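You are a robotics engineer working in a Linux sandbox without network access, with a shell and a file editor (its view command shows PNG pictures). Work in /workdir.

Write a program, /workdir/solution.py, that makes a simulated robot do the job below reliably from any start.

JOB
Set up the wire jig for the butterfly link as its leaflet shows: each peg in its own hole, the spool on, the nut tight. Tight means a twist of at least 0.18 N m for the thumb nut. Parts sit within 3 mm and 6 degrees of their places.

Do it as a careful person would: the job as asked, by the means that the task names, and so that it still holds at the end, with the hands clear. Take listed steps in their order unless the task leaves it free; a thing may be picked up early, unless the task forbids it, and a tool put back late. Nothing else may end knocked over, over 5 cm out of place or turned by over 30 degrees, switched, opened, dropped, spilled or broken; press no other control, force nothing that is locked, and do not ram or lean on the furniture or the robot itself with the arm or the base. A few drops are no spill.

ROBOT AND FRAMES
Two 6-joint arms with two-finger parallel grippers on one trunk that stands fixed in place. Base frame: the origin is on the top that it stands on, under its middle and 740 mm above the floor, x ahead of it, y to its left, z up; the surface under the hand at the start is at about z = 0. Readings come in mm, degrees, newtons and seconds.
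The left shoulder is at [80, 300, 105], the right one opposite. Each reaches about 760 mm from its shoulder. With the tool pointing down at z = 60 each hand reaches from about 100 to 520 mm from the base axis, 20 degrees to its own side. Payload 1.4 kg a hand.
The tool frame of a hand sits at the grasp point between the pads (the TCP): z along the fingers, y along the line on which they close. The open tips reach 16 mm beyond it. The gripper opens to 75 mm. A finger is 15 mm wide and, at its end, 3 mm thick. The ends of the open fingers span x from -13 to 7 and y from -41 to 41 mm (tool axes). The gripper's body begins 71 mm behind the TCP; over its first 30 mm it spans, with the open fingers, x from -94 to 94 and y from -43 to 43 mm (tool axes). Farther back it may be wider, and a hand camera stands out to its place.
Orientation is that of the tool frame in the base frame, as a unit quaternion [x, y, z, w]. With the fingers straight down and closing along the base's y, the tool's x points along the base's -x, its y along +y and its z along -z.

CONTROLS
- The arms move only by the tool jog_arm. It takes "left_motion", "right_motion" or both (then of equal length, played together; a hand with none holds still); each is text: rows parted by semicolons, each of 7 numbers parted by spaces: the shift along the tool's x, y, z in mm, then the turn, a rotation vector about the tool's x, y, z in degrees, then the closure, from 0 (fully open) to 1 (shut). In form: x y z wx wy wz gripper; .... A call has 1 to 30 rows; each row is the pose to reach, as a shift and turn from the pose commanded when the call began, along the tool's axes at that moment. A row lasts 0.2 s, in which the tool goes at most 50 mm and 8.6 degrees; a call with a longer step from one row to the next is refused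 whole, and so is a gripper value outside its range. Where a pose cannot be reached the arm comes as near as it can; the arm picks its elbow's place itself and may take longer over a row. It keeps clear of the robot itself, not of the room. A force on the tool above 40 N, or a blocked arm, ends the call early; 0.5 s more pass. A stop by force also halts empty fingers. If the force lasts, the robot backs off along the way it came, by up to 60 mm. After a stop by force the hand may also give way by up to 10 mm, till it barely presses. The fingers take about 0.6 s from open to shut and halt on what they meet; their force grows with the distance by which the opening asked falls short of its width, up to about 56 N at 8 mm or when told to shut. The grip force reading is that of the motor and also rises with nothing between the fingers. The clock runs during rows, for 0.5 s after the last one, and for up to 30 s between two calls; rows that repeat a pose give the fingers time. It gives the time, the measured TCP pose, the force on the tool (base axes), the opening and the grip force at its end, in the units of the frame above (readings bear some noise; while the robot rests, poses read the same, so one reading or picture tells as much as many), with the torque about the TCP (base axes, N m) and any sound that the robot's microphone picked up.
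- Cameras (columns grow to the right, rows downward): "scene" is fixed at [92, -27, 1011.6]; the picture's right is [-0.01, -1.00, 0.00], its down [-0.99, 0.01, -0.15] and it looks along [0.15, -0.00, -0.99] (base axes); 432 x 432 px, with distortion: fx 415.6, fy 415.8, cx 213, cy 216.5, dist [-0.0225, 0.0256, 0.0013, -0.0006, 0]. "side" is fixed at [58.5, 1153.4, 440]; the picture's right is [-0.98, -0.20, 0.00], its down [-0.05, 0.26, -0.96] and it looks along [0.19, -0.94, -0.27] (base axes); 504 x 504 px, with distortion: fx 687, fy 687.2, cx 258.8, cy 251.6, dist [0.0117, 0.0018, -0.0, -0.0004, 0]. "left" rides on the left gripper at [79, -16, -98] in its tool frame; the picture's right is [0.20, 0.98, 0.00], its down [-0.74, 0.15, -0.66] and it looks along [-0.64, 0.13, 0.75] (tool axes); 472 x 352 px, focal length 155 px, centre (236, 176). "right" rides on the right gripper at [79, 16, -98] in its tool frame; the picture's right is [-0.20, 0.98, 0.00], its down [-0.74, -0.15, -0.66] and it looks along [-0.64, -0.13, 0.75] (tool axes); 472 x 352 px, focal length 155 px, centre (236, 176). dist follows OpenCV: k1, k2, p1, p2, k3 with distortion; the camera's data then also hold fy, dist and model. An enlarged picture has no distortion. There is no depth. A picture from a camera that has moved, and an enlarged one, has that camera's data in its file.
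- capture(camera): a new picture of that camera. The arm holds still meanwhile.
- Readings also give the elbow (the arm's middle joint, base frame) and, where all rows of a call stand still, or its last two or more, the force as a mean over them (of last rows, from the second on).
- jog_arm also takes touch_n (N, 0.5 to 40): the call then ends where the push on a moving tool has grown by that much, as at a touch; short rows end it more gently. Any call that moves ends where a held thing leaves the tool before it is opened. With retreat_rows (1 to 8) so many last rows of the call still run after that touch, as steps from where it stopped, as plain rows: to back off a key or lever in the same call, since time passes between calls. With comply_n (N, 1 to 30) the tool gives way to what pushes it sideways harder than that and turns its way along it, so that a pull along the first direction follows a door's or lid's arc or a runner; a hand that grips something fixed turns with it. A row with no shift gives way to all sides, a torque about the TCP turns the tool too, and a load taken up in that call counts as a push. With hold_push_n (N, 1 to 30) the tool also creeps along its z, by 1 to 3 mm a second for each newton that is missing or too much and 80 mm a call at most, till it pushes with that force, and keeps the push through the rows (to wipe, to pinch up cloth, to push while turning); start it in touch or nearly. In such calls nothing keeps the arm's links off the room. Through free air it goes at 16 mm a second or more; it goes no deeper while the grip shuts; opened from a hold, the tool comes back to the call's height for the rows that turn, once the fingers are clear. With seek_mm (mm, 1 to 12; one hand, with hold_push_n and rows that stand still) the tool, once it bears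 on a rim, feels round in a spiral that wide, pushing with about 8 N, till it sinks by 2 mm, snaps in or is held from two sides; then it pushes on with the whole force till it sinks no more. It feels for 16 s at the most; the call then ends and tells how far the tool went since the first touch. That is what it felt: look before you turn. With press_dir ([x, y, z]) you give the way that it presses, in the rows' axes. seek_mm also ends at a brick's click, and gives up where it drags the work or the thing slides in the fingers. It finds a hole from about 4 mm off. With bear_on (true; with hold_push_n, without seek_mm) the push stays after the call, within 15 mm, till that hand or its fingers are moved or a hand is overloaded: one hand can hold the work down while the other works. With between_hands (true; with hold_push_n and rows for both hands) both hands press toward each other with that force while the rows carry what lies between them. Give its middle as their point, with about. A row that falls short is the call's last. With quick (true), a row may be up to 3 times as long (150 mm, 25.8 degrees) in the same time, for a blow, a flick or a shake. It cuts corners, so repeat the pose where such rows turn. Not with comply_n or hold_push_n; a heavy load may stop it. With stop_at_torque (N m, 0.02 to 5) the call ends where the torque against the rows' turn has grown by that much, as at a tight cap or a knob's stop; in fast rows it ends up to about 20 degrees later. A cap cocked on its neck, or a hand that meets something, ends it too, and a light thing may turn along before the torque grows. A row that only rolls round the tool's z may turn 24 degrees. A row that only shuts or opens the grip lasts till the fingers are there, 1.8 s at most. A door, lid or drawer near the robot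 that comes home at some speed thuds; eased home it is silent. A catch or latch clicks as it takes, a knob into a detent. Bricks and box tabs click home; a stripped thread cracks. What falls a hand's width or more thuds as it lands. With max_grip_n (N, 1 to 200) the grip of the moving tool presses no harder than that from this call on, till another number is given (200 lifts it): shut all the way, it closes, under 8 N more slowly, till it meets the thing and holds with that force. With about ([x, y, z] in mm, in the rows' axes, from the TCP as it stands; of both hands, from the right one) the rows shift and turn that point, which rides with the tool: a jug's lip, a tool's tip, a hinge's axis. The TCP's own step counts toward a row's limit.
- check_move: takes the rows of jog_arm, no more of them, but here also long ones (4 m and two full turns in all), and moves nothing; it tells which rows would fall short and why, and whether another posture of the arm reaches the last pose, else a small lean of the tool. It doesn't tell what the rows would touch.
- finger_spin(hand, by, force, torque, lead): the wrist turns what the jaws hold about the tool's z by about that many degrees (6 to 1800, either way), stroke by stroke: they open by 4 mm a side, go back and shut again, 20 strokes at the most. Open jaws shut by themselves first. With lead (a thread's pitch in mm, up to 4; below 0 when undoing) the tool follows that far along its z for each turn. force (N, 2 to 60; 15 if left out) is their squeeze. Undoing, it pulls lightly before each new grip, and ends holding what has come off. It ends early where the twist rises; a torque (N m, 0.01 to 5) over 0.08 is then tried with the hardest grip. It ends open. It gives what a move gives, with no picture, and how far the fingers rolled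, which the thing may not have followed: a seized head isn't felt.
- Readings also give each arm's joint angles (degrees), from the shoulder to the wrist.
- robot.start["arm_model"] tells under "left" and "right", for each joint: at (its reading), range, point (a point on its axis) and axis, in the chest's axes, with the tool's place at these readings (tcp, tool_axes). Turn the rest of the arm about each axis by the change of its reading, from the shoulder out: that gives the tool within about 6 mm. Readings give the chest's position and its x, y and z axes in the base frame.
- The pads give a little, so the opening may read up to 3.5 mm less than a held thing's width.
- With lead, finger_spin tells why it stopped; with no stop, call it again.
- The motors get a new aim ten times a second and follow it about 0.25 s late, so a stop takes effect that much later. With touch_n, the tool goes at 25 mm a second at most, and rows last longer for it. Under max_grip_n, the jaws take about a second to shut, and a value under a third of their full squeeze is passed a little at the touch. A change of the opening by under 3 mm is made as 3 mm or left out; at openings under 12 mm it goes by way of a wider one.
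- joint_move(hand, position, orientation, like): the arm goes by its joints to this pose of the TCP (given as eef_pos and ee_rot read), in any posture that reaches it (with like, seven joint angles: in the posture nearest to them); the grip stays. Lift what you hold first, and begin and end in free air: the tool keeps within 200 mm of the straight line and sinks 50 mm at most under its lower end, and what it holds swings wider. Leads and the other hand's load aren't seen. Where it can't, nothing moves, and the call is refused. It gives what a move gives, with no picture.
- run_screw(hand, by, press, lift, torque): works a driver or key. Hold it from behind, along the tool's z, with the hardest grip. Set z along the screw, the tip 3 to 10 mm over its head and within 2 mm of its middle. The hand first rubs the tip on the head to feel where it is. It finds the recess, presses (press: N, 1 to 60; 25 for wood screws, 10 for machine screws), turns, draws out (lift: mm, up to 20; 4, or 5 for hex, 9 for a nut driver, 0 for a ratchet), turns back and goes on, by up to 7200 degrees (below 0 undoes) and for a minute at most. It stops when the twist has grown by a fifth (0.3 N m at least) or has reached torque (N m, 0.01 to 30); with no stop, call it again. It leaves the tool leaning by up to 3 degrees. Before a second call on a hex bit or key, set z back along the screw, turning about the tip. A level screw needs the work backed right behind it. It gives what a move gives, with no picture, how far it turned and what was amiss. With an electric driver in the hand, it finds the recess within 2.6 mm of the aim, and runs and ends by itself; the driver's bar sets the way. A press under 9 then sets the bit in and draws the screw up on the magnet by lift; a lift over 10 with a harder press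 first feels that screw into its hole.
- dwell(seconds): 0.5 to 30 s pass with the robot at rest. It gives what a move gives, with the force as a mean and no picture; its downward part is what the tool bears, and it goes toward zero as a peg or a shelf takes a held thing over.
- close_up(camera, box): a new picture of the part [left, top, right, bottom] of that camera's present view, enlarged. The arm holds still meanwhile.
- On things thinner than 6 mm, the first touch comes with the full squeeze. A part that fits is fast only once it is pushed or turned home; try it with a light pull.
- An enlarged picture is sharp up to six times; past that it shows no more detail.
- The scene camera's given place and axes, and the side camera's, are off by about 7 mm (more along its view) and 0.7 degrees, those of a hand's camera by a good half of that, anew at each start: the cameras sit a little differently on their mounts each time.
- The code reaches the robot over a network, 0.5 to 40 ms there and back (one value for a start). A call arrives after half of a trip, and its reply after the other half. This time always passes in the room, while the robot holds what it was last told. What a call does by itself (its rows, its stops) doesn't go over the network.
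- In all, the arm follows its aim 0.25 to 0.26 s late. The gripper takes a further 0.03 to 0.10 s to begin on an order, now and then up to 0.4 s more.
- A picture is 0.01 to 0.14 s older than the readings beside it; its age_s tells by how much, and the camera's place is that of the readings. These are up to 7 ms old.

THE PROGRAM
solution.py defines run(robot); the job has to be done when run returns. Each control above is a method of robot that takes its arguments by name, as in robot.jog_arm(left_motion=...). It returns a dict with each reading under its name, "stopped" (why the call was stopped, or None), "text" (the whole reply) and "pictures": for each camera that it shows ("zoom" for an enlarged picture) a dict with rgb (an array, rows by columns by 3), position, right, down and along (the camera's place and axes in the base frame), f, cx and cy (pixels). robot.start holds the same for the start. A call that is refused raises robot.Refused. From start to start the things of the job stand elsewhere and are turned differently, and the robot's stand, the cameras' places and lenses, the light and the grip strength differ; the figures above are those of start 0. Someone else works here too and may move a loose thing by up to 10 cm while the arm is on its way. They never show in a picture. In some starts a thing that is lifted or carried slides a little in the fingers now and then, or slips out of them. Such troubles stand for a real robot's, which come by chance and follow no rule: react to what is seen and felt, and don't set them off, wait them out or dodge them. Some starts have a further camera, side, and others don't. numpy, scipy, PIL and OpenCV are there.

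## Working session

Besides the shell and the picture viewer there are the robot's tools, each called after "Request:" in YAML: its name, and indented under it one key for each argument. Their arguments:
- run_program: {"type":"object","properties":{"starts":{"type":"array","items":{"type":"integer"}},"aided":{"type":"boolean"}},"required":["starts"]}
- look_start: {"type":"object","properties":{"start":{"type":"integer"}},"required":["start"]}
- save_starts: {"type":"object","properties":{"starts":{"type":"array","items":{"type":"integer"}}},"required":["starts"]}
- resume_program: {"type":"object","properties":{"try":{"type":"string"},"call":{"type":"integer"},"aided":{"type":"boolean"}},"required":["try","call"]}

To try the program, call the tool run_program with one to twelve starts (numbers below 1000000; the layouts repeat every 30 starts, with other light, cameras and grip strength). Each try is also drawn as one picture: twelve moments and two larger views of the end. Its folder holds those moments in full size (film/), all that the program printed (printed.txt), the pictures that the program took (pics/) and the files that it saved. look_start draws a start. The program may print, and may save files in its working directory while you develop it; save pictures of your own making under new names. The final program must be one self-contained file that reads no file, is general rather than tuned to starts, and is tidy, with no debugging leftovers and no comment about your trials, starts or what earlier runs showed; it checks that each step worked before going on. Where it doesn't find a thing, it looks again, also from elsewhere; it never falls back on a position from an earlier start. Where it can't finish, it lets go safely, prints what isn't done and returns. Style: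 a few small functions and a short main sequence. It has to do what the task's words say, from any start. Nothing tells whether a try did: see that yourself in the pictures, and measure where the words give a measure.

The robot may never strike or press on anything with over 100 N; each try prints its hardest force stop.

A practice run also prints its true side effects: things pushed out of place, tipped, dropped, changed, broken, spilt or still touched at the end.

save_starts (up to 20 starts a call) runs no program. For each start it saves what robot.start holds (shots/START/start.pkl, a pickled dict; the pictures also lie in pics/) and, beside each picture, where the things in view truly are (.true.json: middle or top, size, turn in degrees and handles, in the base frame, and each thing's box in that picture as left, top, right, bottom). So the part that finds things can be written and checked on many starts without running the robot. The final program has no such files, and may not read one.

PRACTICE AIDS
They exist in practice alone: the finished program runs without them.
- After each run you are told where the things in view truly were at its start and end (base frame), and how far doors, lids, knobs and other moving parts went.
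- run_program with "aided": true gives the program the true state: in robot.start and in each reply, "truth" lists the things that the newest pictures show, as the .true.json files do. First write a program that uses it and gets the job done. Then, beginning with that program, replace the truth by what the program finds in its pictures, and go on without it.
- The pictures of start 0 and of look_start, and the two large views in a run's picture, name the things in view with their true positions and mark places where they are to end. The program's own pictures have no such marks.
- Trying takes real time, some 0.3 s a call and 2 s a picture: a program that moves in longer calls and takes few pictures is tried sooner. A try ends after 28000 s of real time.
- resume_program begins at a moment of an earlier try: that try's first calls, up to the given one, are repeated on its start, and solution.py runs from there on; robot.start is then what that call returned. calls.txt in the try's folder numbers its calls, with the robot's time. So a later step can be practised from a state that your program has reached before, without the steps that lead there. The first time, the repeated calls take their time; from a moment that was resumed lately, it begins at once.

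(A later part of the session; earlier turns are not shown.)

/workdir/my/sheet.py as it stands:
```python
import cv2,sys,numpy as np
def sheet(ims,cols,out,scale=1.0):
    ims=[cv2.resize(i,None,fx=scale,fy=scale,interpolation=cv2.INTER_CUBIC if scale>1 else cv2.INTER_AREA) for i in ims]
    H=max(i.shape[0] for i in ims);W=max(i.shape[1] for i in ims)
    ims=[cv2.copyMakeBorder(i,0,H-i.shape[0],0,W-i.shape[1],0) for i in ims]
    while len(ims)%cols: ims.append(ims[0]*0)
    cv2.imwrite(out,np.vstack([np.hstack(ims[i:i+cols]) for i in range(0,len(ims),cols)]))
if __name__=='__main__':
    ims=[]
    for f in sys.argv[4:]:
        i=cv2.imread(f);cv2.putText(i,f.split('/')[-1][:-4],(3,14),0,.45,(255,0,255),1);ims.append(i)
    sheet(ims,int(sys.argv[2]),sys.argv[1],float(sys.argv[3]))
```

```bash
cd /workdir && cat src/s4_plan.py src/s5_cell.py
```

```text
# ---------------------------------------------------------------- keeping clear of things

def room_distance(cell, points, ignore=()):
    """Distance from each point to the table, the furniture, the robot's stands and the parts."""
    x, y, z = points.T
    leaflet = np.maximum.reduce([(LEAFLET_FOOT - y) * np.cos(LEAFLET_LEAN) + z * np.sin(LEAFLET_LEAN),
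                                 LEAFLET_SPAN[0] - x, x - LEAFLET_SPAN[1], z - 270])
    in_base = apply(inv(cell.base), points)
    found = [z, leaflet, cylinder_distance(points - STUD * [1, 1, 0], 4, 0, STUD_TOP),
             cylinder_distance(in_base, 56, 0, 45), cylinder_distance(in_base, 40, 0, 90),
             cylinder_distance(in_base + np.outer(z, [.35, 0, 0]), 35, 0, 1000)]
    found += [box_distance(points, box) for box in (BOARD, PLATE, RACK, BASKET)]
    for arm in cell.arms:
        at_stand = in_base - (arm.points[0] + arm.stand_error) * [1, 1, 0]
        found += [box_distance(at_stand, STAND_PLATE), cylinder_distance(at_stand, 40, 0, 60), cylinder_distance(at_stand, 55, 60, 140)]
    around = np.array([points.min(0), points.max(0)])
    found += [part.distance(points) for part in cell.parts if part not in ignore and norm(part.centre - part.centre.clip(*around)) < 90]
    return np.min(found, axis=0)


def loaded_hand(arm):
    """The hand's spheres as it is now, with one for what it holds."""
    hand = hand_spheres(arm.opening, arm.side)
    if arm.held is None:
        return hand
    shape = arm.held.shape
    return np.vstack([hand, [*arm.held.centre, np.hypot(shape.radius, shape.half)],
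                      [*apply(arm.held.pose, [0, 0, -shape.half - shape.stem]), shape.stem_radius]])


def clearance(arm, joints, hand, ignore=()):
    """How far the arm keeps from the room and the trunk, and its hand from its own upper arm."""
    centres, radii = arm.spheres(joints, hand)
    shoulder, elbow = apply(arm.base, arm.chain(joints + arm.offsets)[1][1:3])
    upper_arm = cylinder_distance(apply(inv(frame_along(elbow - shoulder, shoulder)), centres), 32, 0, norm(elbow - shoulder))
    upper_arm[len(hand):] = np.inf
    trunk = cylinder_distance(apply(inv(arm.cell.base), centres), 45, 0, 300)
    return (np.min([room_distance(arm.cell, centres, ignore), upper_arm, trunk], axis=0) - radii).min()


def gap_between(first, second):
    """The least gap between two sets of spheres."""
    (a, radii_a), (b, radii_b) = first, second
    squares = (a * a).sum(1)[:, None] + (b * b).sum(1) - 2 * a @ b.T
    return (np.sqrt(np.maximum(squares, 0)) - radii_a[:, None] - radii_b).min()


def joint_line(arm, start, goal):
    """Joint readings from start to goal, in steps that fit a row."""
    poses = [arm.chain(joints)[0] for joints in np.linspace(start, goal, 9)]
    steps = np.array([unscrew(inv(a) @ b) for a, b in zip(poses, poses[1:])])
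    count = int(np.ceil(8 * max(norm(steps[:, :3], axis=1).max() / 36, norm(steps[:, 3:], axis=1).max() / 7, .01)))
    return list(np.linspace(start, goal, count + 1)[1:])


def raised(arm, joints, height):
    """A posture with the tool so much higher, leaning outward if it has to."""
    pose = arm.forward(joints)
    outward = unit((pose[:3, 3] - arm.foot) * [1, 1, 0])
    for lean in (0, 12, 25):
        goal = screw(np.r_[pose[:3, 3] + height * (UP - .3 * outward), np.cross(outward, UP) * lean]) @ frame(pose[:3, :3])
        found = arm.solve(goal, joints)
        if found is not None:
            return found
    return joints


def travel(arm, goal):
    """Go to a posture by the shortest of some ways that keep clear of everything."""
    start, hand, other = arm.joints, loaded_hand(arm), arm.cell.other(arm)
    other_spheres = other.spheres(other.joints, loaded_hand(other))

    def room(joints):
        return min(clearance(arm, joints, hand), gap_between(arm.spheres(joints, hand), other_spheres))

    def ways():
        yield [start, goal]
        for height in (30, 60, 100):
            first, last = raised(arm, start, height), raised(arm, goal, height)
            yield [start, first, last, goal]
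            yield [start, first, np.r_[(first[0] + last[0]) / 2, -15, 100, 65, 90, (first[5] + last[5]) / 2], last, goal]
            yield [start, first, *[np.r_[joints[0], arm.parked[1:5], joints[5]] for joints in (first, last)], last, goal]

    ends, best = (room(start), room(goal)), (-np.inf, None)
    for stops in ways():
        path = [joints for a, b in zip(stops, stops[1:]) for joints in joint_line(arm, a, b)]
        checks = np.vstack([np.linspace(a, b, 3)[1:] for a, b in zip([start] + path, path)])
        wanted = np.minimum.reduce([np.full(len(checks), 22.), ends[0] - 2 + 2. * np.arange(len(checks)),
                                    ends[1] - 2 + 2. * np.arange(len(checks))[::-1]])
        spare = min(room(joints) - least for joints, least in zip(checks, wanted))
        best = max(best, (spare, path), key=lambda way: way[0])
        if spare >= 0:
            break
    if best[0] < -14:
        raise Trouble(f"no clear way for the {arm.name} arm")
    arm.follow(best[1])


def park(arm):
    """Fold the arm over its stand, out of the scene camera's way."""
    if np.abs(arm.joints - arm.parked).max() > 5:
        travel(arm, arm.parked)


def heading_from(arm, position):
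    away = position - arm.foot
    return np.degrees(np.arctan2(away[1], away[0]))


# ---------------------------------------------------------------- the robot in its room

class Cell:
    """The robot, its latest readings and what is known of the things before it."""

    def __init__(self, robot):
        self.robot, self.state = robot, robot.start
        self.base, self.scene_pose, self.parts = np.eye(4), np.eye(4), []
        self.attempt, self.failures = np.eye(4), []
        self.arms = [Arm(self, "left"), Arm(self, "right")]

    def other(self, arm):
        return self.arms[arm is self.arms[0]]

    def loose(self, kind):
        return [part for part in self.parts if part.kind == kind and not part.fitted]

    def call(self, control, **arguments):
        try:
            reply = getattr(self.robot, control)(**arguments)
        except self.robot.Refused as refusal:
            raise Trouble(f"{control} was refused: {refusal}") from refusal
        if "left_eef_pos" in reply:
            self.state = reply
        return reply


def postures_over(arm, place, slants):
    """For each swing and pitch, a posture about so from which the hand's camera overlooks the place."""
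    hand = hand_spheres(OPEN, arm.side)
    for swing, pitch in slants:
        for scale, extra in itertools.product((1, .6, .3), (0, 10, 20, -20)):
            pose = tool_pose(place, heading_from(arm, place) + swing * scale, pitch + extra) @ shift([-25, 0, -115])
            joints = arm.solve(pose, margin=5.)
            if joints is not None and clearance(arm, joints, hand) > 25:
                yield joints
                break


def finger_outline():
    """Points on the open fingers' outline in the tool frame, and the outline's direction there."""
    corners = np.array([[7, 7.35, -10.8], [7, 2.7, TIP], [7, 0, TIP], [-5, 0, TIP], [-28.5, 0, -14]]) + [0, OPEN / 2, 0]
    edges = [np.c_[np.linspace(a, b, count + 2)[1:-1] * [1, sign, 1], np.tile(unit(a - b) * [sign, 1, sign], (count, 1))]
             for sign in (1, -1) for a, b, count in zip(corners, corners[1:], (16, 3, 8, 16))]
    return np.hsplit(np.vstack(edges), 2)


def find_lens(arm, views):
    """The camera's pose in the tool frame, from the fingers' outline against several backgrounds."""
    view, (points, along), error = views[0], finger_outline(), np.zeros(6)
    view.rgb, view.pose = np.mean([other.rgb for other in views], axis=0), arm.mount
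    normals = unit(view.pixels(points + along) - view.pixels(points))[:, ::-1] * [1, -1]
    local, light = apply(inv(arm.mount), points), np.log(view.smooth.mean(2) + 10)
    for step in (2.5, .8):
        trials = error[:3] + step * np.array(list(itertools.product(range(-6, 7), repeat=3))) * [1, 1, 1.5]
        pixels = view.project(local - trials[:, None])
        contrast = sample(light, pixels + 3 * step * normals) - sample(light, pixels - 3 * step * normals)
        error[:3] = trials[np.tanh(3 * contrast).mean(1).argmax()]

    def seen(values):
        return view.project(apply(inv(screw(values)), local))

    for reach in (5, 3, 2):
        pixels = seen(error)
        offsets, clear = edge_offsets(view, pixels, normals, reach)
        error = least_squares(lambda values: np.r_[2 * clear * (((seen(values) - pixels) * normals).sum(1) - offsets),
                                                   values / np.repeat([8, .3], 3)], error, loss="soft_l1").x
    return arm.mount @ screw(error)


def fit_errors(cell, sights):
    """Find the robot's place and each arm's offsets from sights of the jig."""
    base = cell.base
    spread = np.r_[25, 25, 1, np.tile([1.2, .5, 1.2, 2.5, 2.5, 2.5, 2, 1, 2.5, .4, .4, .4, 4, 4, 4], 2)]

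    def adopt(values):
        cell.base = base @ screw([*values[:2], 0, 0, 0, values[2]])
        for arm, own in zip(cell.arms, values[3:].reshape(2, -1)):
            arm.offsets, arm.tool_error = own[:6], screw(own[6:12])
            arm.stand_error = own[12:] + (arm.home_pose - arm.chain(arm.home + arm.offsets)[0])[:3, 3]

    def errors(values):
        adopt(values)
        misses = [unscrew(inv(view.arm.corrected(view.reading, view.joints)) @ view.pose @ inv(view.arm.lens)) for view in sights]
        return np.r_[values / spread, (misses / np.array([.6, .6, .6, .2, .25, .4])).ravel()]

    adopt(least_squares(errors, np.zeros(len(spread)), loss="soft_l1", f_scale=2.).x)


def calibrate(cell):
    """Let each hand's camera look at its fingers and at the jig, and learn the arm's errors from that."""
    sights = []
    for arm in cell.arms:
        fingers, before = [], len(sights)
        for joints in postures_over(arm, HOLES.mean(0), ((0, 8), (-60, 15), (60, 15), (15, 35), (-25, 0))):
            travel(arm, joints)
            fingers.append(look_at_hand(arm, [0, 0, 10], 58))
            doubt = 25 if len(sights) > before else 70
            view = look(cell, arm, HOLES.mean(0), 60 + doubt)
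            if len(register(view, doubt, (30, 10))) >= 31:
                sights.append(view)
                fit_errors(cell, sights)
        park(arm)
        if len(sights) < before + 2:
            raise Trouble(f"the {arm.name} camera did not see the jig")
        arm.lens = find_lens(arm, fingers)
        fit_errors(cell, sights)


def follow_jig(cell):
    """With both arms out of the way, see anew where the jig is, since it may slide."""
    for arm in cell.arms:
        park(arm)
    view = look(cell, None, HOLES.mean(0), 90)
    if len(register(view, 9, (4, .3))) >= 12:
        moved = view.pose @ inv(cell.scene_pose)
        moved = screw([*(apply(moved, HOLES) - HOLES).mean(0)[:2], 0, 0, 0, unscrew(moved)[5]])
        note('jig moved', unscrew(moved))  #dbg
        cell.base, cell.scene_pose = moved @ cell.base, moved @ cell.scene_pose


def look_around(cell):
    """See whether the fitted pegs are still in their holes, and where the loose parts are."""
    follow_jig(cell)
    view = look(cell, None, HOLES.mean(0), 90)
    note('still', [round(float(locate(part, view, 3, [], [2] * 6).score), 2) for part in cell.parts if part.fitted and not part.shape.bore])  #dbg
    cell.parts = [part for part in cell.parts if part.fitted and (part.shape.bore or locate(part, view, 3, [], [2] * 6).score > .7)]
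    if len(cell.parts) < len(SEATS):
        survey(cell, [(look(cell, None, centre, 175), centre, 150) for centre in TILES])


def search(cell, kind):
    """Look farther out for a part that is missing, and then from the hands."""
    survey(cell, [(look(cell, None, centre, 175), centre, 150) for centre in OUTER_TILES])
    for x, y in itertools.product(range(-330, 400, 140), (-170, -40, 90, 190)):
        if cell.loose(kind):
            return
        centre = np.array([x, y, 15.])
        arm = min(cell.arms, key=lambda arm: norm(arm.foot - centre))
        spots = [centre + [*offset, 0] for offset in itertools.product((-35, 35), repeat=2)]
        for joints in postures_over(arm, centre, [(0, 25)]):
            park(cell.other(arm))
            with contextlib.suppress(Trouble):
                travel(arm, joints)
                survey(cell, [(look(cell, arm, spot, 65), spot, 45) for spot in spots])
    if not cell.loose(kind):
        raise Trouble(f"no {kind} is to be seen")
```

```bash
cd /workdir && cat src/s6_grasp.py
```

```text
# ---------------------------------------------------------------- choosing how to hold a part

@dataclass
class Stance:
    """A way for an arm to have a part between its fingers."""
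    cost: float
    arm: Arm = None
    hold: np.ndarray = None
    pose: np.ndarray = None
    opening: float = OPEN
    way: np.ndarray = None
    ready: np.ndarray = None


def cheapest(stances):
    return min(stances, key=lambda stance: stance.cost, default=Stance(np.inf))


def body_hold(kind, pitch):
    """The part in the tool frame, held by its body with the fingers pitched against its axis."""
    return Part(kind, shift(PADS) @ turn("y", pitch - 180))


def stem_hold(kind, pitch):
    """The part in the tool frame, held by its stem: from the side at a pitch of -90, from below at -180."""
    shape = SHAPES[kind]
    past_corner = [np.interp(pitch, [-180, -135, -90], [-6, 0, 3.5]), 0, shape.half + .22 * shape.stem]
    return Part(kind, shift([7, 0, TIP]) @ turn("y", pitch - 180) @ shift(past_corner))


def by_stem(hold):
    return (hold.centre - PADS) @ hold.axis > hold.shape.half + 2


def width(hold):
    return 2 * hold.shape.stem_radius if by_stem(hold) else np.ptp(apply(hold.pose, hold.shape.surface())[:, 1])


def looseness(hold):
    """A cost for fingers that touch the part near their edges, or not opposite each other."""
    points = apply(hold.pose, hold.shape.surface())
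    touched = [points[across > across.max() - .3] for across in (points[:, 1], -points[:, 1])]
    first, second = (np.linspace(patch, patch.mean(0), 3).reshape(-1, 3) for patch in touched)
    bites = [np.minimum.reduce([TIP - z, 7 - x, x - finger_back(z)]) for x, _, z in (first.T, second.T)]
    askew = norm(unit(first[:, None] - second)[..., ::2], axis=2)
    return (np.exp(2.5 - np.minimum.outer(*bites)) + (askew / .25) ** 4).min()


def strain(arm, *postures):
    """A cost for postures near a joint's end, with the elbow stretched or folded, or with the wrist rolled."""
    return sum(.12 * max(0, 14 - arm.slack(joints)) + max(0, .05 * (58 - joints[2]), .25 * (joints[2] - 144)) + .003 * abs(joints[5])
               for joints in postures)


def crowding(arm, part, pose, opening):
    """A cost for how near the hand, with its fingers about the part, comes to other things."""
    hand = hand_spheres(opening, arm.side)
    gaps = room_distance(arm.cell, apply(pose, hand[:, :3]), [part]) - hand[:, 3]
    return .15 * np.exp(-gaps / 2.5).sum() + np.exp(2.7 - gaps.min())


def way_up(pose):
    """The steepest way up between the fingers."""
    return unit(UP - pose[:3, 1] * pose[2, 1])


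def eased(arm, part, hold, pose):
    """The cost of having the fingers about the part, with the opening and the slight shift that suit the room best."""
    options, fixed = [], by_stem(hold) or hold is arm.held
    offsets = [(0, 0)] if fixed else [(0, 0), (2, 0), (4, 0), (2, 3.5 * np.sign(pose[2, 0]))]
    for play, (rise, aside) in itertools.product([8] if by_stem(hold) and part.shape.bore else [13, 8], offsets):
        moved, opening = shift(rise * way_up(pose) + aside * pose[:3, 0]) @ pose, width(hold) + play
        cost = crowding(arm, part, moved, opening) + .1 * (rise ** 2 + aside ** 2 + 13 - play)
        if cost < 30 and not fixed:
            cost += looseness(Part(part.kind, inv(moved) @ part.pose))
        options.append((cost, moved, opening))
        if not .5 < cost < 1e5:
            break
    return min(options, key=lambda option: option[0])


def hand_view(arm, pose):
    """The view that the hand's camera would have at that pose."""
    return View(arm.cell.robot.start["pictures"][arm.name], pose @ arm.lens, arm)


def holes_in_sight(arm, pose, seat):
    """How many of the jig's holes show past the fingers, the pegs and the part, as that comes down to its seat."""
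    above = shift((entry_height(seat) + 7) * UP)
    view = hand_view(arm, above @ pose)
    view.opening = 2 * seat.shape.radius
    sights = HOLES + (view.eye - HOLES) * np.linspace(0, .6, 20)[:, None, None]
    screens = [Part(seat.kind, above @ seat.pose)] + [part for part in arm.cell.parts if part.fitted]
    return (view.shows(HOLES) & np.all([part.distance(sights) > 3 for part in screens], axis=(0, 1))).sum()


def blindness(arm, pose, part):
    """A cost for what the camera would miss of the part and, at a seat, of the jig's holes."""
    points, steps = apply(part.pose, part.shape.surface()[::7]), np.arange(0, 90, 5)[:, None]
    sights = points + unit(apply(pose, arm.lens[:3, 3]) - points) * steps[..., None]
    inside = room_distance(arm.cell, sights.reshape(-1, 3), [part]).reshape(len(steps), -1) < np.minimum(.3 * steps, 4 * (not part.fitted))
    hidden = (inside.any(0) & ~inside[0]).mean()
    return 12 * hidden + .5 * max(0, 18 - holes_in_sight(arm, pose, part)) if part.fitted else 30 * hidden


def elbow_room(arm, joints, hand, part):
    """How far the arm keeps from the room and from the other arm, when that is parked."""
    other = arm.cell.other(arm)
    return min(clearance(arm, joints, hand, [part]), gap_between(arm.spheres(joints, hand), other.spheres(other.parked, hand[:0])) - 25)


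def stance_at(arm, part, cost, pose, opening, back=40., limit=30.):
    """The stance with the tool at that pose, coming from above. The arm's troubles add to its cost."""
    hand, way = hand_spheres(opening, arm.side), way_up(pose)
    joints = arm.solve(pose) if cost < limit else None
    ready = None if joints is None else arm.solve(shift(back * way) @ pose, joints)
    room = -np.inf if ready is None else min(elbow_room(arm, ready, hand, part) - 3, elbow_room(arm, joints, hand[hand[:, 2] < -70], part))
    if np.exp(1 - room / 3) > limit:
        return Stance(np.inf)
    failed = sum(norm(unscrew(inv(pose) @ other)) < 35 for other in arm.cell.failures)
    cost += strain(arm, joints, ready) + blindness(arm, pose, part) + np.exp(1 - room / 3) + 4 * abs(pose[2, 1]) + 3 * failed ** 2
    return Stance(cost, arm, Part(part.kind, inv(pose) @ part.pose), pose, opening, way, ready)


def best_stance(arm, part, hold, back=40.):
    """The best way for the arm to hold the part so."""
    poses = [part.pose @ turn("z", angle) @ inv(hold.pose) for angle in range(0, 360, 15)]
    return cheapest(stance_at(arm, part, *eased(arm, part, hold, pose), back) for pose in poses if pose[2, 2] < -.6)


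def any_stance(arm, part):
    """The best way to lift a part out of a tight place, however askew it then lies in the fingers."""
    def grip(heading, lean_x, lean_y, aside, depth):
        pose = screw([*part.centre, lean_x, lean_y, 0]) @ tool_pose(0 * UP, heading) @ shift([aside, 0, depth] - PADS)
        across = apply(inv(pose) @ part.pose, part.shape.surface())[:, 1]
        pose, opening = pose @ shift([0, (across.min() + across.max()) / 2, 0]), np.round(np.ptp(across)) + 9
        hold = Part(part.kind, inv(pose) @ part.pose)
        return crowding(arm, part, pose, opening) + looseness(hold) + 5 * hold.axis[1] ** 2, pose, opening

    def badness(values):
        option = grip(*values)
        return min(stance_at(arm, part, *option, limit=1e5).cost, 1e6 + option[0])

    ranges = [[(first, first + 90), (-40, 40), (-40, 40), (-5, 5), (-5, 8)] for first in range(0, 360, 90)]
    found = [differential_evolution(badness, bounds, popsize=8, maxiter=30, tol=0, polish=False, seed=0).x for bounds in ranges]
    return cheapest(stance_at(arm, part, *grip(*values)) for values in found)


def entry_height(seat):
    """How far above its seat a part begins to enter the hole or to pass over the stud."""
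    shape = seat.shape
    return STUD_TOP - seat.centre[2] + shape.half + shape.stem if shape.bore else shape.stem


def seat_stance(arm, seat, hold):
    return best_stance(arm, seat, hold, entry_height(seat) + (14 if seat.shape.bore else 28))


def body_pitches(kind):
    return [0] if kind == "nut" else [0, 10, -10, 20, -20, 30, -30, 40]


def best_hold(arm, seat):
    """The cost of fitting a part with this arm if it may hold it as it likes, and that hold."""
    holds = [(.06 * abs(pitch), body_hold(seat.kind, pitch)) for pitch in body_pitches(seat.kind)[:6]]
    return min(((cost + seat_stance(arm, seat, hold).cost, hold) for cost, hold in holds), key=lambda option: option[0])


def holds_for(part):
    """Holds that lead on, the best first: (cost, hold, whether the part can go straight to its seat)."""
    kind, pitches = part.kind, body_pitches(None)
    holds = [(.06 * abs(pitch), body_hold(kind, pitch), True) for pitch in body_pitches(kind)]
    if part.shape.stem and part.tilt > (130 if part.shape.bore else 75):
        holds += [(8 + (.3 if part.shape.bore else .05) * abs(pitch + part.tilt), stem_hold(kind, pitch), False) for pitch in range(-90, -181 - 30 * (kind != "nut"), -15)]
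    if part.shape.bore or part.tilt > 20:
        middles = {0 if part.tilt < 110 else 180: 16, 90: 22, -90: 22} if part.shape.bore else {90: 16, -90: 16}
        holds += [(cost + .06 * abs(pitch), body_hold(kind, middle + pitch), False) for middle, cost in middles.items() for pitch in pitches]
    return sorted(holds, key=lambda hold: hold[0])


def plan_grasp(cell, parts, seat):
    """The part that is easiest to bring to the seat, and the stance in which to take it."""
    best, onward = (np.inf, None, None), {}
    options = [(*hold, part) for part in parts for hold in holds_for(part)]
    for (cost, hold, direct, part), arm in itertools.product(sorted(options, key=lambda option: option[0]), cell.arms):
        key = arm, by_stem(hold) or hold.pose.tobytes()
        if cost < best[0] and key not in onward and (direct or by_stem(hold)):
            onward[key] = seat_stance(arm, seat, hold).cost if direct else min(best_hold(cell.other(arm), seat)[0], 6)
        cost += onward.get(key, np.inf) if direct or by_stem(hold) else 0
        if cost < best[0]:
            stance = best_stance(arm, part, hold)
            best = min(best, (cost + stance.cost, part, stance), key=lambda option: option[0])
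    for part, arm in itertools.product(parts, cell.arms):
        if best[0] > 29:
            stance = any_stance(arm, part)
            best = min(best, (24 + stance.cost, part, stance), key=lambda option: option[0])
    if best[1] is None:
        cell.attempt = parts[0].pose
        raise Trouble(f"no way to take the {seat.kind}")
    note('plan', seat.kind, best[1].centre, round(best[1].tilt), best[2].arm.name, 'cost', best[0], best[2].cost, 'hold', best[2].hold.centre, best[2].hold.axis, 'open', best[2].opening, best[2].ready)  #dbg
    return best[1:]


def plan_rest(arm):
    """A free place on the board to lay the held part: how it is put there, how it comes to rest, and the stance."""
    cell, kind, around = arm.cell, arm.held.kind, directions(30, 90)[-12:]
    places = np.array([[x, y, BOARD[1, 2]] for x in range(-215, 240, 15) for y in range(-55, 160, 15)], float)
    free = [place for place in places if room_distance(cell, place + 6 * UP + np.vstack([r * around for r in (0, 12, 24, 38)])).min() > 5]
    free = sorted(free, key=lambda place: norm(place) + abs(norm(place - arm.foot) - 330))[:40:4]
    for tilt in (0, 15, 30, 180, 165, 150, 45, 135) if arm.held.shape.bore else (90, 0, 180, 60, 120):
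        options, rest_tilt = [], 180 * (tilt > 90) if arm.held.shape.bore or tilt % 180 == 0 else 90
        next_hold = stem_hold(kind, -rest_tilt) if rest_tilt and arm.held.shape.stem else body_hold(kind, rest_tilt)
        for place, heading in itertools.product(free, range(0, 360 if tilt % 180 else 1, 30)):
            put, rest = (resting(kind, (turn("z", heading) @ turn("y", angle))[:3, 2], place + 100 * UP, -UP) for angle in (tilt, rest_tilt))
            stance = best_stance(arm, put, arm.held, 30)
            if stance.cost < 15:
                again = cheapest(best_stance(other, rest, next_hold) for other in cell.arms)
                options.append((stance.cost + again.cost, put, rest, stance))
                if options[-1][0] < 4 + .3 * len(options):
                    break
        if options:
            return min(options, key=lambda option: option[0])[1:]
    raise Trouble(f"nowhere to lay the {kind}")


def plan_meeting(giver, seat):
    """Postures in which the other arm can take, by its body, the part that the giver holds by its stem."""
    cell, taker = giver.cell, giver.cell.other(giver)
    hold = best_hold(taker, seat)[1]
    hold.pose = shift([0, 0, 1.5 * (hold.shape.bore > 0)]) @ hold.pose
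    opening, best = width(hold) + 14, (Stance(np.inf), None, None)

    def postures(arm, held, place, hand):
        for angle in range(0, 360, 20):
            pose = place @ turn("z", angle) @ inv(held.pose)
            joints = arm.solve(pose, margin=8.) if pose[2, 2] < .35 else None
            ready = None if joints is None else arm.solve(pose @ shift([0, 0, -45]), joints)
            if ready is not None and min(clearance(arm, posture, hand) for posture in (joints, ready)) > 20:
                centres, radii = arm.spheres(joints, hand[hand[:, 2] < -20])
                yield pose, joints, ready, (centres, radii)

    for (x, z), dip, swing in itertools.product(((290, 130), (240, 170), (330, 200)), (45, 25, 65, 5), (0, 25, -25)):
        centre = apply(cell.base, [x, 0, z])
        place = tool_pose(centre, heading_from(taker, centre) + swing * taker.side - 20 * taker.side, 90 - dip) @ turn("y", 180)
        gives = list(postures(giver, giver.held, place, hand_spheres(giver.opening, giver.side)))
        takes = postures(taker, hold, place, hand_spheres(opening + 25, taker.side)) if gives else []
        for (_, given, _, giver_spheres), (pose, joints, ready, spheres) in itertools.product(gives, takes):
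            gap = gap_between(giver_spheres, spheres)
            cost = strain(giver, given) + strain(taker, joints, ready) + 5 * np.exp(-gap / 12)
            if gap > 8 and cost < best[0].cost:
                best = Stance(cost, taker, hold, pose, opening, -pose[:3, 2], ready), given, gap
        if best[0].cost < 1.2:
            break
    if best[1] is None:
        raise Trouble("the hands cannot meet")
    note('meeting', best[0].cost, best[2], best[0].pose[:3, 3], best[0].way, best[0].ready, best[1])  #dbg
    return best[:2]
```

```bash
cd /workdir && cat src/s7_act.py; cat my/devlog.py
```

```text
# ---------------------------------------------------------------- handling the parts

def sight_part(arm, part, radius, axes):
    """The part as the hand's camera shows it near where it is expected. Its size there corrects the hand's pose."""
    view, known = look(arm.cell, arm, part.centre, part.shape.size + radius + 3), radius < 8
    seen = locate(part, view, radius, axes, [min(radius, 12) / 2] * 3 + [6] * 3)
    seen = levelled(locate(seen, view, 3, axes_near(seen.axis), [3, 3, 3, 5, 5, 5]), view)
    placed = slid(seen, view.eye, part.centre) if known or arm.cell.other(arm).held else grounded(seen, view.eye)
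    note('sight', part.kind, placed.centre, 'raw', seen.centre[2], 'moved', placed.centre - part.centre, 'tilt', seen.tilt, 'turned', angle_between(seen.axis, part.axis), 'score', seen.score); shot(view, seen)  #dbg
    if seen.score < .85:
        raise Trouble(f"the {part.kind} is not where it was")
    arm.local = shift((.45 if known else .85) * (placed.centre - seen.centre)) @ arm.local
    return placed


def sight_held(arm, lifted=True):
    """Check that the part is in the fingers and see how it sits. Once lifted, it has most likely slid down."""
    held, down = arm.held, -arm.pose[2, :3]
    if not -5 < arm.opening - width(held) < 2:
        raise Trouble(f"the {held.kind} is not in the fingers")
    view = look_at_hand(arm, held.centre, held.shape.size + 10)
    axes = np.array([turn("y", angle)[:3, :3] @ unit(held.axis * [1, 0, 1]) for angle in range(-30, 31, 6)])
    seen = locate(held, view, 8, axes, [2, 2, 2, 3, 5, 3])
    likely = slid(seen, view.eye, held.centre, np.eye(3) + np.outer(down, down) * (-.9 if lifted else 9)).centre
    raw = seen.centre.copy()  #dbg
    seen.pose[:3, 3] += np.clip(.8 - .15 * norm(likely - held.centre), 0, 1) * (likely - seen.centre)
    note('held', seen.centre, 'raw', raw, 'moved', seen.centre - held.centre, 'axis', seen.axis, 'turned', angle_between(seen.axis, held.axis), 'score', seen.score, 'open', arm.opening); shot(view, seen)  #dbg
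    if seen.score < .5:
        raise Trouble(f"the {held.kind} sits badly in the fingers")
    arm.held = seen


def sight_jig(arm):
    """Correct the hand's pose by the holes that its camera shows."""
    view = look(arm.cell, arm, HOLES.mean(0), 62)
    before = view.pose
    holes = register(view, 14, (3, .7), arm.cell.parts)
    if len(holes) == 0:
        raise Trouble("the jig's holes are not to be seen")
    was = arm.pose  #dbg
    arm.local = view.pose @ inv(before) @ arm.local
    note('jig', len(holes), unscrew(inv(was) @ arm.pose))  #dbg


def approach(stance, opening=None):
    """Take the other arm out of the way and go to where the stance begins."""
    arm = stance.arm
    arm.cell.attempt = stance.pose
    park(arm.cell.other(arm))
    if opening:
        arm.grip(opening)
    travel(arm, stance.ready)


def close_on(stance, part):
    """Bring the fingers round the part, led by the camera, and shut them."""
    arm, beside_body = stance.arm, by_stem(stance.hold) and abs(part.axis @ stance.way) < .7
    stops = np.array([(part.shape.half + 12) * stance.way, 0 * UP]) - 4 * beside_body * part.axis
    arm.grip(stance.opening)
    for stop in [*stops, 0 * UP][:2 + beside_body]:
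        arm.settle(shift(stop) @ aligned(stance.pose, stance.hold.pose, part.pose), within=1.5)
        part = sight_part(arm, part, 6, axes_near(part.axis))
        arm.settle(shift(stop) @ aligned(stance.pose, stance.hold.pose, part.pose), within=1)
    arm.held = Part(part.kind, inv(arm.pose) @ part.pose)
    note('closing', arm.held.centre - stance.hold.centre, arm.held.axis)  #dbg
    arm.held.pose[1, 3] = stance.hold.centre[1]
    arm.grip(0, max_grip_n=40)
    sight_held(arm, lifted=False)


def lift(arm, seat):
    """Raise the held part clear of what it stood on or in."""
    on_seat = arm.load.apart(seat) < 12
    arm.nudge(max(30, on_seat * (entry_height(seat) + 12 + seat.centre[2] - arm.load.centre[2])) * UP)


def pick(cell, parts, seat):
    """Take up the part that is easiest to bring to the seat; gives the arm that holds it."""
    for _ in range(4):
        part, stance = plan_grasp(cell, parts, seat)
        approach(stance, stance.opening + 12)
        room = min([40] + [part.apart(other) for other in cell.parts if other.kind == part.kind and other is not part])
        seen = sight_part(stance.arm, part, max(room / 2, 9), all_axes(part.kind))
        as_planned = angle_between(seen.axis, part.axis) < 10 and norm(seen.centre - part.centre) < (5 if stance.cost > 2 else 10)
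        part.pose = seen.pose
        if as_planned:
            close_on(stance, seen)
            cell.parts.remove(part)
            lift(stance.arm, seat)
            return stance.arm
    raise Trouble(f"it is not clear how the {seat.kind} lies")


def let_go(arm, opening, away):
    arm.held = None
    arm.grip(opening)
    arm.nudge(away)


def lower(arm, goal, steer=False, stride=2.5):
    """Lower the held part's nose to the goal step by step. Gives False, easing off, if something bears it first."""
    free, lag = arm.force[2], 0.
    while (miss := goal - arm.load.nose)[2] < -1:
        step = np.r_[.6 * steer * miss[:2], np.clip(miss[2], -stride, -1.5)]
        arm.nudge(step)
        lag = max(0., lag + miss[2] - step[2] - (goal - arm.load.nose)[2])
        note('  down', arm.load.nose - goal, 'lag', lag, arm.force)  #dbg
        if lag > 1 and lag + arm.force[2] - free > 10:
            arm.nudge(.7 * lag * UP)
            return False
    return True


def lay_down(arm):
    put, rest, stance = plan_rest(arm)
    note('lay', put.centre, put.axis, stance.cost)  #dbg
    approach(stance)
    arm.settle(shift(12 * UP) @ stance.pose, within=2)
    lower(arm, put.nose - 8 * UP)
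    note('laid', arm.load.centre - put.centre)  #dbg
    let_go(arm, arm.opening + 12, 35 * stance.way)
    arm.cell.parts.append(rest)


def hand_over(giver, seat):
    """Pass a part that is held by its stem to the other hand, which takes it by its body."""
    sight_held(giver)
    stance, joints = plan_meeting(giver, seat)
    taker = stance.arm
    travel(giver, joints)
    sight_held(giver)
    taker.grip(stance.opening + 20)
    travel(taker, stance.ready)
    close_on(stance, sight_part(taker, giver.load, 20, axes_near(giver.load.axis)))
    let_go(giver, giver.opening + 14, -45 * giver.pose[:3, 2])
    park(giver)
    return taker


# ---------------------------------------------------------------- fitting the parts

def allowed_gap(seat):
    """How high above its seat a part may stay when it is put on; the nut stays on the thread."""
    return 11. if seat.kind == "nut" else 2.


def held_gap(arm, seat):
    """How high the hand's camera shows the held part above its seat."""
    sight_jig(arm)
    sight_held(arm)
    note('gap', arm.load.nose - seat.nose, arm.force)  #dbg
    return (arm.load.nose - seat.nose)[2]


def put_on(arm, seat):
    """Lead the held part by sight into its hole or over the stud, and down till something bears it."""
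    mouth = seat.nose + entry_height(seat) * UP
    for height in (4, -4):
        sight_jig(arm)
        if not lower(arm, mouth + height * UP, steer=True):
            return
    if lower(arm, seat.nose + (allowed_gap(seat) + 2) * UP, stride=6):
        lower(arm, seat.nose - 8 * UP)


def insert(arm, seat):
    """Bring the held part down on its seat and let go of it. Gives False if it is not held well enough for that."""
    for attempt in range(4):
        stance = seat_stance(arm, seat, arm.held)
        if stance.cost > 25 or arm.held.tilt < (165 if seat.kind == "nut" else 137):
            return False
        approach(stance)
        sight_held(arm)
        if angle_between(arm.held.axis, stance.hold.axis) > 4 or norm(arm.held.centre - stance.hold.centre) > 5:
            continue
        arm.settle(shift((entry_height(seat) + 11) * UP) @ aligned(stance.pose, arm.held.pose, seat.pose), within=1.5)
        put_on(arm, seat)
        gap = held_gap(arm, seat)
        if gap > allowed_gap(seat) + 2:
            note('BLOCKED', arm.load.nose - seat.nose - entry_height(seat) * UP)  #dbg
            arm.jog([np.zeros(6)] * 3, hold_push_n=12 + 4 * attempt, seek_mm=7, press_dir=(-arm.pose[2, :3]).round(3).tolist())
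            note('seek', arm.load.nose - seat.nose - entry_height(seat) * UP, arm.force)  #dbg
            gap = held_gap(arm, seat)
        if gap < allowed_gap(seat) + 2:
            let_go(arm, stance.opening, 30 * stance.way)
            return True
        if abs(gap - entry_height(seat)) < 5:
            on_rim = slid(arm.load, apply(arm.pose, arm.lens[:3, 3]), seat.centre + entry_height(seat) * UP, np.diag(UP))
            arm.held.pose = inv(arm.pose) @ on_rim.pose
        lift(arm, seat)
    raise Trouble(f"the {seat.kind} does not go on")


def seat_gap(arm, seat):
    """How high the hand's camera shows the part above its seat; endless if it is not there."""
    sight_jig(arm)
    guess = Part(seat.kind, shift(allowed_gap(seat) / 3 * UP) @ seat.pose)
    view = look(arm.cell, arm, guess.centre, seat.shape.size + 14)
    seen = slid(locate(guess, view, 10, axes_near(UP), [3] * 6), view.eye, seat.centre, np.diag([1, 1, 0]))
    note('SEATED', seat.kind, seen.centre - seat.centre, seen.tilt, seen.score); shot(view, seen)  #dbg
    gap = (seen.centre - seat.centre)[2]
    return gap if seen.score > .85 and seen.tilt < 5 and seen.apart(seat) < 2 and gap > -2.5 else np.inf


def hover(cell, seat):
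    """Bring an empty hand over the seat; gives its stance there."""
    parts, cell.parts = cell.parts, [part for part in cell.parts if part.fitted or part.apart(seat) > 40]
    stance = cheapest(seat_stance(arm, seat, best_hold(arm, seat)[1]) for arm in cell.arms)
    cell.parts = parts
    if stance.arm is None:
        raise Trouble(f"the {seat.kind}'s place is out of reach")
    approach(stance, stance.opening)
    return stance


def stroke_span(stance, seat):
    """From and to which turn, from the stance, the hand can go round the nut."""
    arm, span = stance.arm, []
    hand = hand_spheres(stance.opening, arm.side)
    for sign in (-1, 1):
        angle, joints = 0, stance.ready
        while abs(angle) < 150:
            joints = arm.solve(turned(stance.pose, seat.centre, angle + 10 * sign), joints, margin=6.)
            if joints is None or clearance(arm, joints, hand[hand[:, 2] < -20]) < 12:
                break
            angle += 10 * sign
        span.append(angle)
    first = max(span[0], min(-85, span[1] - 170))
    return first, min(span[1], first + 170)


def run_down(stance, seat, gap):
    """Spin the nut lightly, stroke by stroke, till it resists; gives the twist that the free strokes took."""
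    arm, (first, last), drags = stance.arm, stroke_span(stance, seat), []
    start = turned(stance.pose, seat.centre, first)
    arm.grip(stance.opening)
    arm.move(shift(25 * UP) @ start)
    arm.settle(start, within=1.5)
    nut = Part("nut", shift(gap * UP) @ seat.pose)
    view = look(arm.cell, arm, nut.centre, nut.shape.size + 10)
    nut = slid(locate(nut, view, 5, [UP], [3] * 6), view.eye, nut.centre, np.diag(UP))
    note('nut', first, last, nut.centre - seat.centre, nut.score); shot(view, nut)  #dbg
    start = shift((nut.centre - seat.centre) * [1, 1, 0]) @ start
    for _ in range(int((gap + 3) / PITCH * 360 / max(last - first, 30))):
        arm.move(start)
        arm.grip(0, max_grip_n=15)
        if abs(arm.opening - width(stance.hold)) > 5:
            raise Trouble("the nut is not between the fingers")
        resists = arm.roll(nut.centre, last - first, stop_at_torque=.15)
        note('  stroke', arm.pose[:3, 3] - seat.centre, arm.force, arm.twist, arm.opening, resists)  #dbg
        drags += [] if resists else [arm.twist]
        arm.grip(stance.opening)
        if resists:
            break
        arm.roll(nut.centre, first - last)
    return drags


def tighten(cell, seat):
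    """Run the nut down to the collar and twist it until it is tight."""
    stance, drags = hover(cell, seat), []
    arm, gap = stance.arm, seat_gap(stance.arm, seat)
    for _ in range(4):
        if gap > allowed_gap(seat):
            raise Trouble("the nut is not on the stud")
        drags += run_down(stance, seat, gap)
        arm.nudge(25 * UP)
        arm.move(shift(25 * UP) @ stance.pose)
        gap = seat_gap(arm, seat)
        if gap < 2:
            arm.settle(stance.pose, within=1)
            arm.grip(0, max_grip_n=200)
            twists, wanted = [0], NUT_TWIST + np.clip(np.median(drags or [.1]), 0, .25)
            while min(twists[-2:]) < wanted and twists[-1] < wanted + .2 and len(twists) < 35:
                arm.roll(seat.centre, 1.5)
                twists.append(arm.twist)
            note('TWISTS', wanted, twists)  #dbg
            let_go(arm, stance.opening, 30 * UP)
            if twists[-1] >= wanted:
                return
    raise Trouble("the nut does not come tight")


def fit(cell, seat):
    """Bring a part to the seat. Gives False if it has only been laid down to be taken anew."""
    if not cell.loose(seat.kind):
        search(cell, seat.kind)
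    parts = cell.loose(seat.kind)
    arm = pick(cell, [part for part in parts if box_distance(part.centre * [1, 1, 0], PLATE) <= 0] or parts, seat)
    if by_stem(arm.held):
        arm = hand_over(arm, seat)
    if not insert(arm, seat):
        lay_down(arm)
        return False
    if seat_gap(arm, seat) > allowed_gap(seat):
        raise Trouble(f"the {seat.kind} is not in its place")
    return True


def empty_hands(cell, seat):
    """Lay down what is held and get both hands clear."""
    for arm in sorted(cell.arms, key=lambda arm: 1 + by_stem(arm.held) if arm.held else 0):
        other = cell.other(arm)
        if norm((arm.pose - other.pose)[:3, 3]) < 80:
            let_go(arm, arm.opening + 12, -70 * arm.pose[:3, 2])
        elif arm.held and arm.opening > 2:
            lift(arm, seat)
            lay_down(arm)
        elif clearance(arm, arm.joints, loaded_hand(arm)) < 20:
            let_go(arm, arm.opening + 6, 35 * UP)
        arm.held = None


def persist(cell, seat):
    """Fit a part at the seat. After each trouble, clear the hands, look anew and try again."""
    troubled = False
    for _ in range(12):
        try:
            if troubled:
                empty_hands(cell, seat)
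                look_around(cell)
            if (troubled and seat_gap(hover(cell, seat).arm, seat) <= allowed_gap(seat)) or fit(cell, seat):
                if seat.kind == "nut":
                    tighten(cell, seat)
                cell.parts = [part for part in cell.parts if part.fitted or part.apart(seat) > 10] + [seat]
                return
            troubled = False
        except Trouble as trouble:
            print(f"{seat.kind}: {trouble}")
            note('TROUBLE', trouble)  #dbg
            troubled = True
            cell.failures.append(cell.attempt)
    raise Trouble(f"the {seat.kind} could not be fitted")


def unfilled(cell):
    return [seat for seat in SEATS if seat not in cell.parts]


def give_up(cell):
    """Leave nothing in the hands and take them away, as far as that can be done."""
    with contextlib.suppress(Trouble):
        empty_hands(cell, (unfilled(cell) or SEATS)[0])
    for arm in cell.arms:
        with contextlib.suppress(Trouble):
            if arm.held:
                lower(arm, arm.load.nose * [1, 1, 0] - 8 * UP)
                let_go(arm, arm.opening + 12, 35 * UP)
            park(arm)


def run(robot):
    cell = Cell(robot)
    try:
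        for arm in cell.arms:
            arm.follow(joint_line(arm, arm.joints, arm.parked))
        find_jig(cell)
        calibrate(cell)
        look_around(cell)
        for _ in range(3):
            for seat in unfilled(cell):
                persist(cell, seat)
            look_around(cell)
            if not unfilled(cell):
                note('DONE')  #dbg
                return
    except Trouble as trouble:
        print(f"Stopped: {trouble}.")
        note('TROUBLE final', trouble)  #dbg
        give_up(cell)
    print("Not fitted:", ", ".join(seat.kind for seat in unfilled(cell)) or "nothing")
import pickle, time, traceback
np.set_printoptions(precision=2, suppress=True, linewidth=200)
class Rec:
    def __init__(s, robot):
        s._r = robot; s.start = robot.start; s.Refused = robot.Refused; s.log = []; s.notes = []
    def __getattr__(s, name):
        def f(**k):
            try: r = getattr(s._r, name)(**k)
            except s.Refused as e:
                s.log.append((name, k, str(e))); raise
            s.log.append((name, k, r)); return r
        return f
    def save(s):
        pickle.dump((s.start, s.notes), open('head.pkl', 'wb'))
        for i in range(0, len(s.log), 60): pickle.dump(s.log[i:i+60], open(f'log{i//60:03d}.pkl', 'wb'))
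        open('notes.txt', 'w').write('\n'.join(f'{i} {n}' for i, n in s.notes) + '\n')
def note(*a):
    REC.notes.append((len(REC.log), ' '.join(f'{x:.2f}' if isinstance(x, float) else str(x) for x in a)))
def truth(cell):
    tr = cell.robot.start['truth']; return tr if isinstance(tr, list) else tr['things']
def kind_of(name):
    for k in SHAPES:
        if k in name and 'cone' not in name: return k
_run = run
def run(robot):
    global REC
    REC = Rec(robot)
    try: _run(REC)
    except Exception:
        note(traceback.format_exc()); print(traceback.format_exc()[-100:])
    REC.save()
SHOTS = []
def shot(v, p):
    out = 200; c = v.pixels(p.centre); r = (p.shape.size + 8) * v.f / ((p.centre - v.eye) @ v.pose[:3, 2]); n = max(int(2 * r), 4)
    im = cv2.resize(cv2.getRectSubPix(v.rgb.astype(np.uint8)[..., ::-1].copy(), (n, n), (float(c[0]), float(c[1]))), (out, out), interpolation=cv2.INTER_AREA)
    im = (255 * (im / 255.) ** .75).astype(np.uint8)
    pts, px, _, w = outline(p, v)
    for u, ww in zip(px, w * v.shows(pts)):
        if ww > .2: cv2.circle(im, tuple(np.round(((u - c) * out / n + out / 2 - .5) * 16).astype(int).tolist()), 4, (0, 255, 0) if ww > .9 else (255, 0, 255), -1, cv2.LINE_AA, 4)
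    cv2.putText(im, f'{len(REC.log)} {p.score:.2f}', (2, 12), 0, .45, (255, 255, 0)); SHOTS.append(im)
_save = Rec.save
def save(s):
    _save(s)
    for k in range(0, len(SHOTS), 48):
        ims = SHOTS[k:k + 48]; ims += [ims[0] * 0] * (-len(ims) % 8)
        cv2.imwrite(f'shots{k // 48}.jpg', np.vstack([np.hstack(ims[i:i + 8]) for i in range(0, len(ims), 8)]))
Rec.save = save
def freeze(cell):
    P = lambda p: None if p is None else (p.kind, p.pose.copy(), p.score, p.fitted)
    return dict(cell={k: copy.deepcopy(v) for k, v in vars(cell).items() if k not in ('robot', 'state', 'parts', 'arms')}, parts=[P(p) for p in cell.parts],
                arms=[({k: copy.deepcopy(v) for k, v in vars(a).items() if k not in ('cell', 'held')}, P(a.held)) for a in cell.arms])
def thaw(robot, run, call):
    live = robot.start
    robot.start = pickle.load(open(f'/workdir/runs/{run}/head.pkl', 'rb'))[0]
    d = pickle.load(open(f'/workdir/runs/{run}/points.pkl', 'rb'))[call]
    cell = Cell(robot); cell.state = live if 'left_eef_pos' in live else robot.dwell(seconds=.5)
    vars(cell).update(d['cell']); cell.parts = [Part(*p) for p in d['parts']]
    for a, (v, h) in zip(cell.arms, d['arms']): vars(a).update(v); a.held = h and Part(*h)
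    return cell
POINTS = {}
_call = Cell.call
def call(self, control, **arguments):
    POINTS[len(REC.log)] = freeze(self)
    return _call(self, control, **arguments)
Cell.call = call
_save2 = Rec.save
def save(s):
    _save2(s); pickle.dump(POINTS, open('points.pkl', 'wb'))
Rec.save = save
```

```bash
cd /workdir && ls runs/022_start47 | head -30; cat my/off.py; cat my/show.py; grep -n TROUBLE runs/022_start47/notes.txt | cut -c1-150 | head -20
```

```text
calls.txt
film
film.png
head.pkl
log000.pkl
log001.pkl
log002.pkl
log003.pkl
log004.pkl
log005.pkl
log006.pkl
log007.pkl
log008.pkl
log009.pkl
log010.pkl
log011.pkl
log012.pkl
log013.pkl
log014.pkl
log015.pkl
log016.pkl
log017.pkl
log018.pkl
log019.pkl
log020.pkl
log021.pkl
log022.pkl
log023.pkl
log024.pkl
notes.txt
# offline helpers: exec this to get the program's namespace + log loading + replay
import glob,pickle,sys,os,time,json
sys.path.insert(0,'/workdir/my')
from sheet import sheet
exec(compile(''.join(open(f).read() for f in sorted(glob.glob('/workdir/src/s*.py'))),'/workdir/solution.py','exec'))
np.set_printoptions(precision=2, suppress=True, linewidth=200)
def note(*a): print(*a)
def load(run):
    d=glob.glob(f'/workdir/runs/{run}')[-1];st,notes=pickle.load(open(d+'/head.pkl','rb'))
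    return st,[x for f in sorted(glob.glob(d+'/log[0-9]*.pkl')) for x in pickle.load(open(f,'rb'))],notes
def kind_of(name):
    for k in SHAPES:
        if k in name and 'cone' not in name: return k
class Replay:
    class Refused(Exception): pass
    def __init__(s,run): s.start,s.log,s.notes=load(run);s.i=0
    def __getattr__(s,name):
        def f(**k):
            n,kk,r=s.log[s.i];s.i+=1
            assert n==name,(s.i,n,name)
            if isinstance(r,str): raise s.Refused(r)
            return r
        return f
DSS=[1,3,4,9,10,12,13,14,16,17,30]
def ds(s):
    D=pickle.load(open(f'/workdir/my/ds_{s}.pkl','rb'))
    for v in D['fing']+D['tiles']+D['sights']+[t[k] for t in D['th'] for k in('scene','hand') if t[k]]: v.rgb=v.rgb.astype(np.float32)
    return D
def bgr(v): return np.clip(v.rgb,0,255).astype(np.uint8)[...,::-1].copy()
def crop(im,c,h,out=None):
    r=cv2.getRectSubPix(im,(int(2*h),int(2*h)),(float(c[0]),float(c[1])))
    return cv2.resize(r,(out,out),interpolation=cv2.INTER_CUBIC) if out else r
def label(im,s): cv2.putText(im,s,(2,12),0,.4,(255,0,255));return im
def draw(v,p,out=128,rad=30,txt='',least=.2):
    c=v.pixels(p.centre);r=rad*v.f/((p.centre-v.eye)@v.pose[:3,2]);im=crop(bgr(v),c,r,out);k=out/int(2*r)
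    pts,px,n,w=outline(p,v);w=w*v.shows(pts)
    for u,ww in zip(px,w):
        if ww>least: cv2.circle(im,tuple(np.round(((u-c)*k+out/2-.5)*16).astype(int)),4,(0,255,0) if ww>.9 else (255,0,255),-1,cv2.LINE_AA,4)
    return label(im,txt)
def shot(*a): pass
def mkview(e):
    import types
    v=View(e['pic'],e['pose']);v.arm=types.SimpleNamespace(lens=e['lens'],opening=e['opening']);v.opening=e['opening'];return v
def grid(ims,n,f):
    ims=ims+[ims[0]*0]*(-len(ims)%n);cv2.imwrite(f,np.vstack([np.hstack(ims[i:i+n]) for i in range(0,len(ims),n)]))
def at(rb,pts,i):
    """cell just before call i (1-based)"""
    cell=Cell(rb);cell.state=([rb.start]+[x[2] for x in rb.log[:i-1] if 'left_eef_pos' in x[2]])[-1];d=pts[i-1]
    vars(cell).update(d['cell']);cell.parts=[Part(*p) for p in d['parts']]
    for a,(v,h) in zip(cell.arms,d['arms']): vars(a).update(v);a.held=h and Part(*h)
    return cell
def view_at(rb,pts,i):
    cell=at(rb,pts,i);nm,k,r=rb.log[i-1];pic=r['pictures']['zoom']
    if k['camera']=='scene': return cell,View(pic,cell.scene_pose)
    a=cell.arms[k['camera']=='right'];return cell,View(pic,a.local@a.corrected(camera_pose(pic)@inv(a.mount),a.joints)@a.lens,a)
def opened(run):
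    d=glob.glob(f'/workdir/runs/{run}')[-1];return Replay(run),pickle.load(open(d+'/points.pkl','rb'))
def nominal(s):
    cell=pickle.load(open(f'/workdir/my/ds_{s}.pkl','rb'))['cell'];cell.failures=[]
    for a in cell.arms: a.local=np.eye(4);a.held=None
    return cell
# show.py run i j k ... -> my/a.png (pictures of those calls)
exec(open('/workdir/my/off.py').read())
rb=Replay(sys.argv[1]);ims=[];S=int(os.environ.get('S',240))
for i in map(int,sys.argv[2:]):
    nm,k,r=rb.log[i-1];im=r['pictures']['zoom']['rgb'][...,::-1];h,w=im.shape[:2];im=im[:,(w-h)//2:(w+h)//2]
    ims.append(label(cv2.resize((255*(im/255.)**.75).astype(np.uint8),(S,S),interpolation=cv2.INTER_AREA),str(i)))
grid(ims,min(len(ims),960//S),'my/a.png')
93:219 TROUBLE it is not clear how the blue lies
110:264 TROUBLE the blue is not where it was
134:335 TROUBLE stopped in row 4 (right hand): the held thing left the tool; the commanded pose is now the measured one
153:392 TROUBLE the blue is not where it was
278:527 TROUBLE no blue is to be seen
403:662 TROUBLE no blue is to be seen
528:799 TROUBLE no blue is to be seen
653:934 TROUBLE no blue is to be seen
778:1069 TROUBLE no blue is to be seen
903:1205 TROUBLE no blue is to be seen
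1028:1340 TROUBLE no blue is to be seen
1153:1476 TROUBLE no blue is to be seen
1154:1476 TROUBLE final the blue could not be fitted
```

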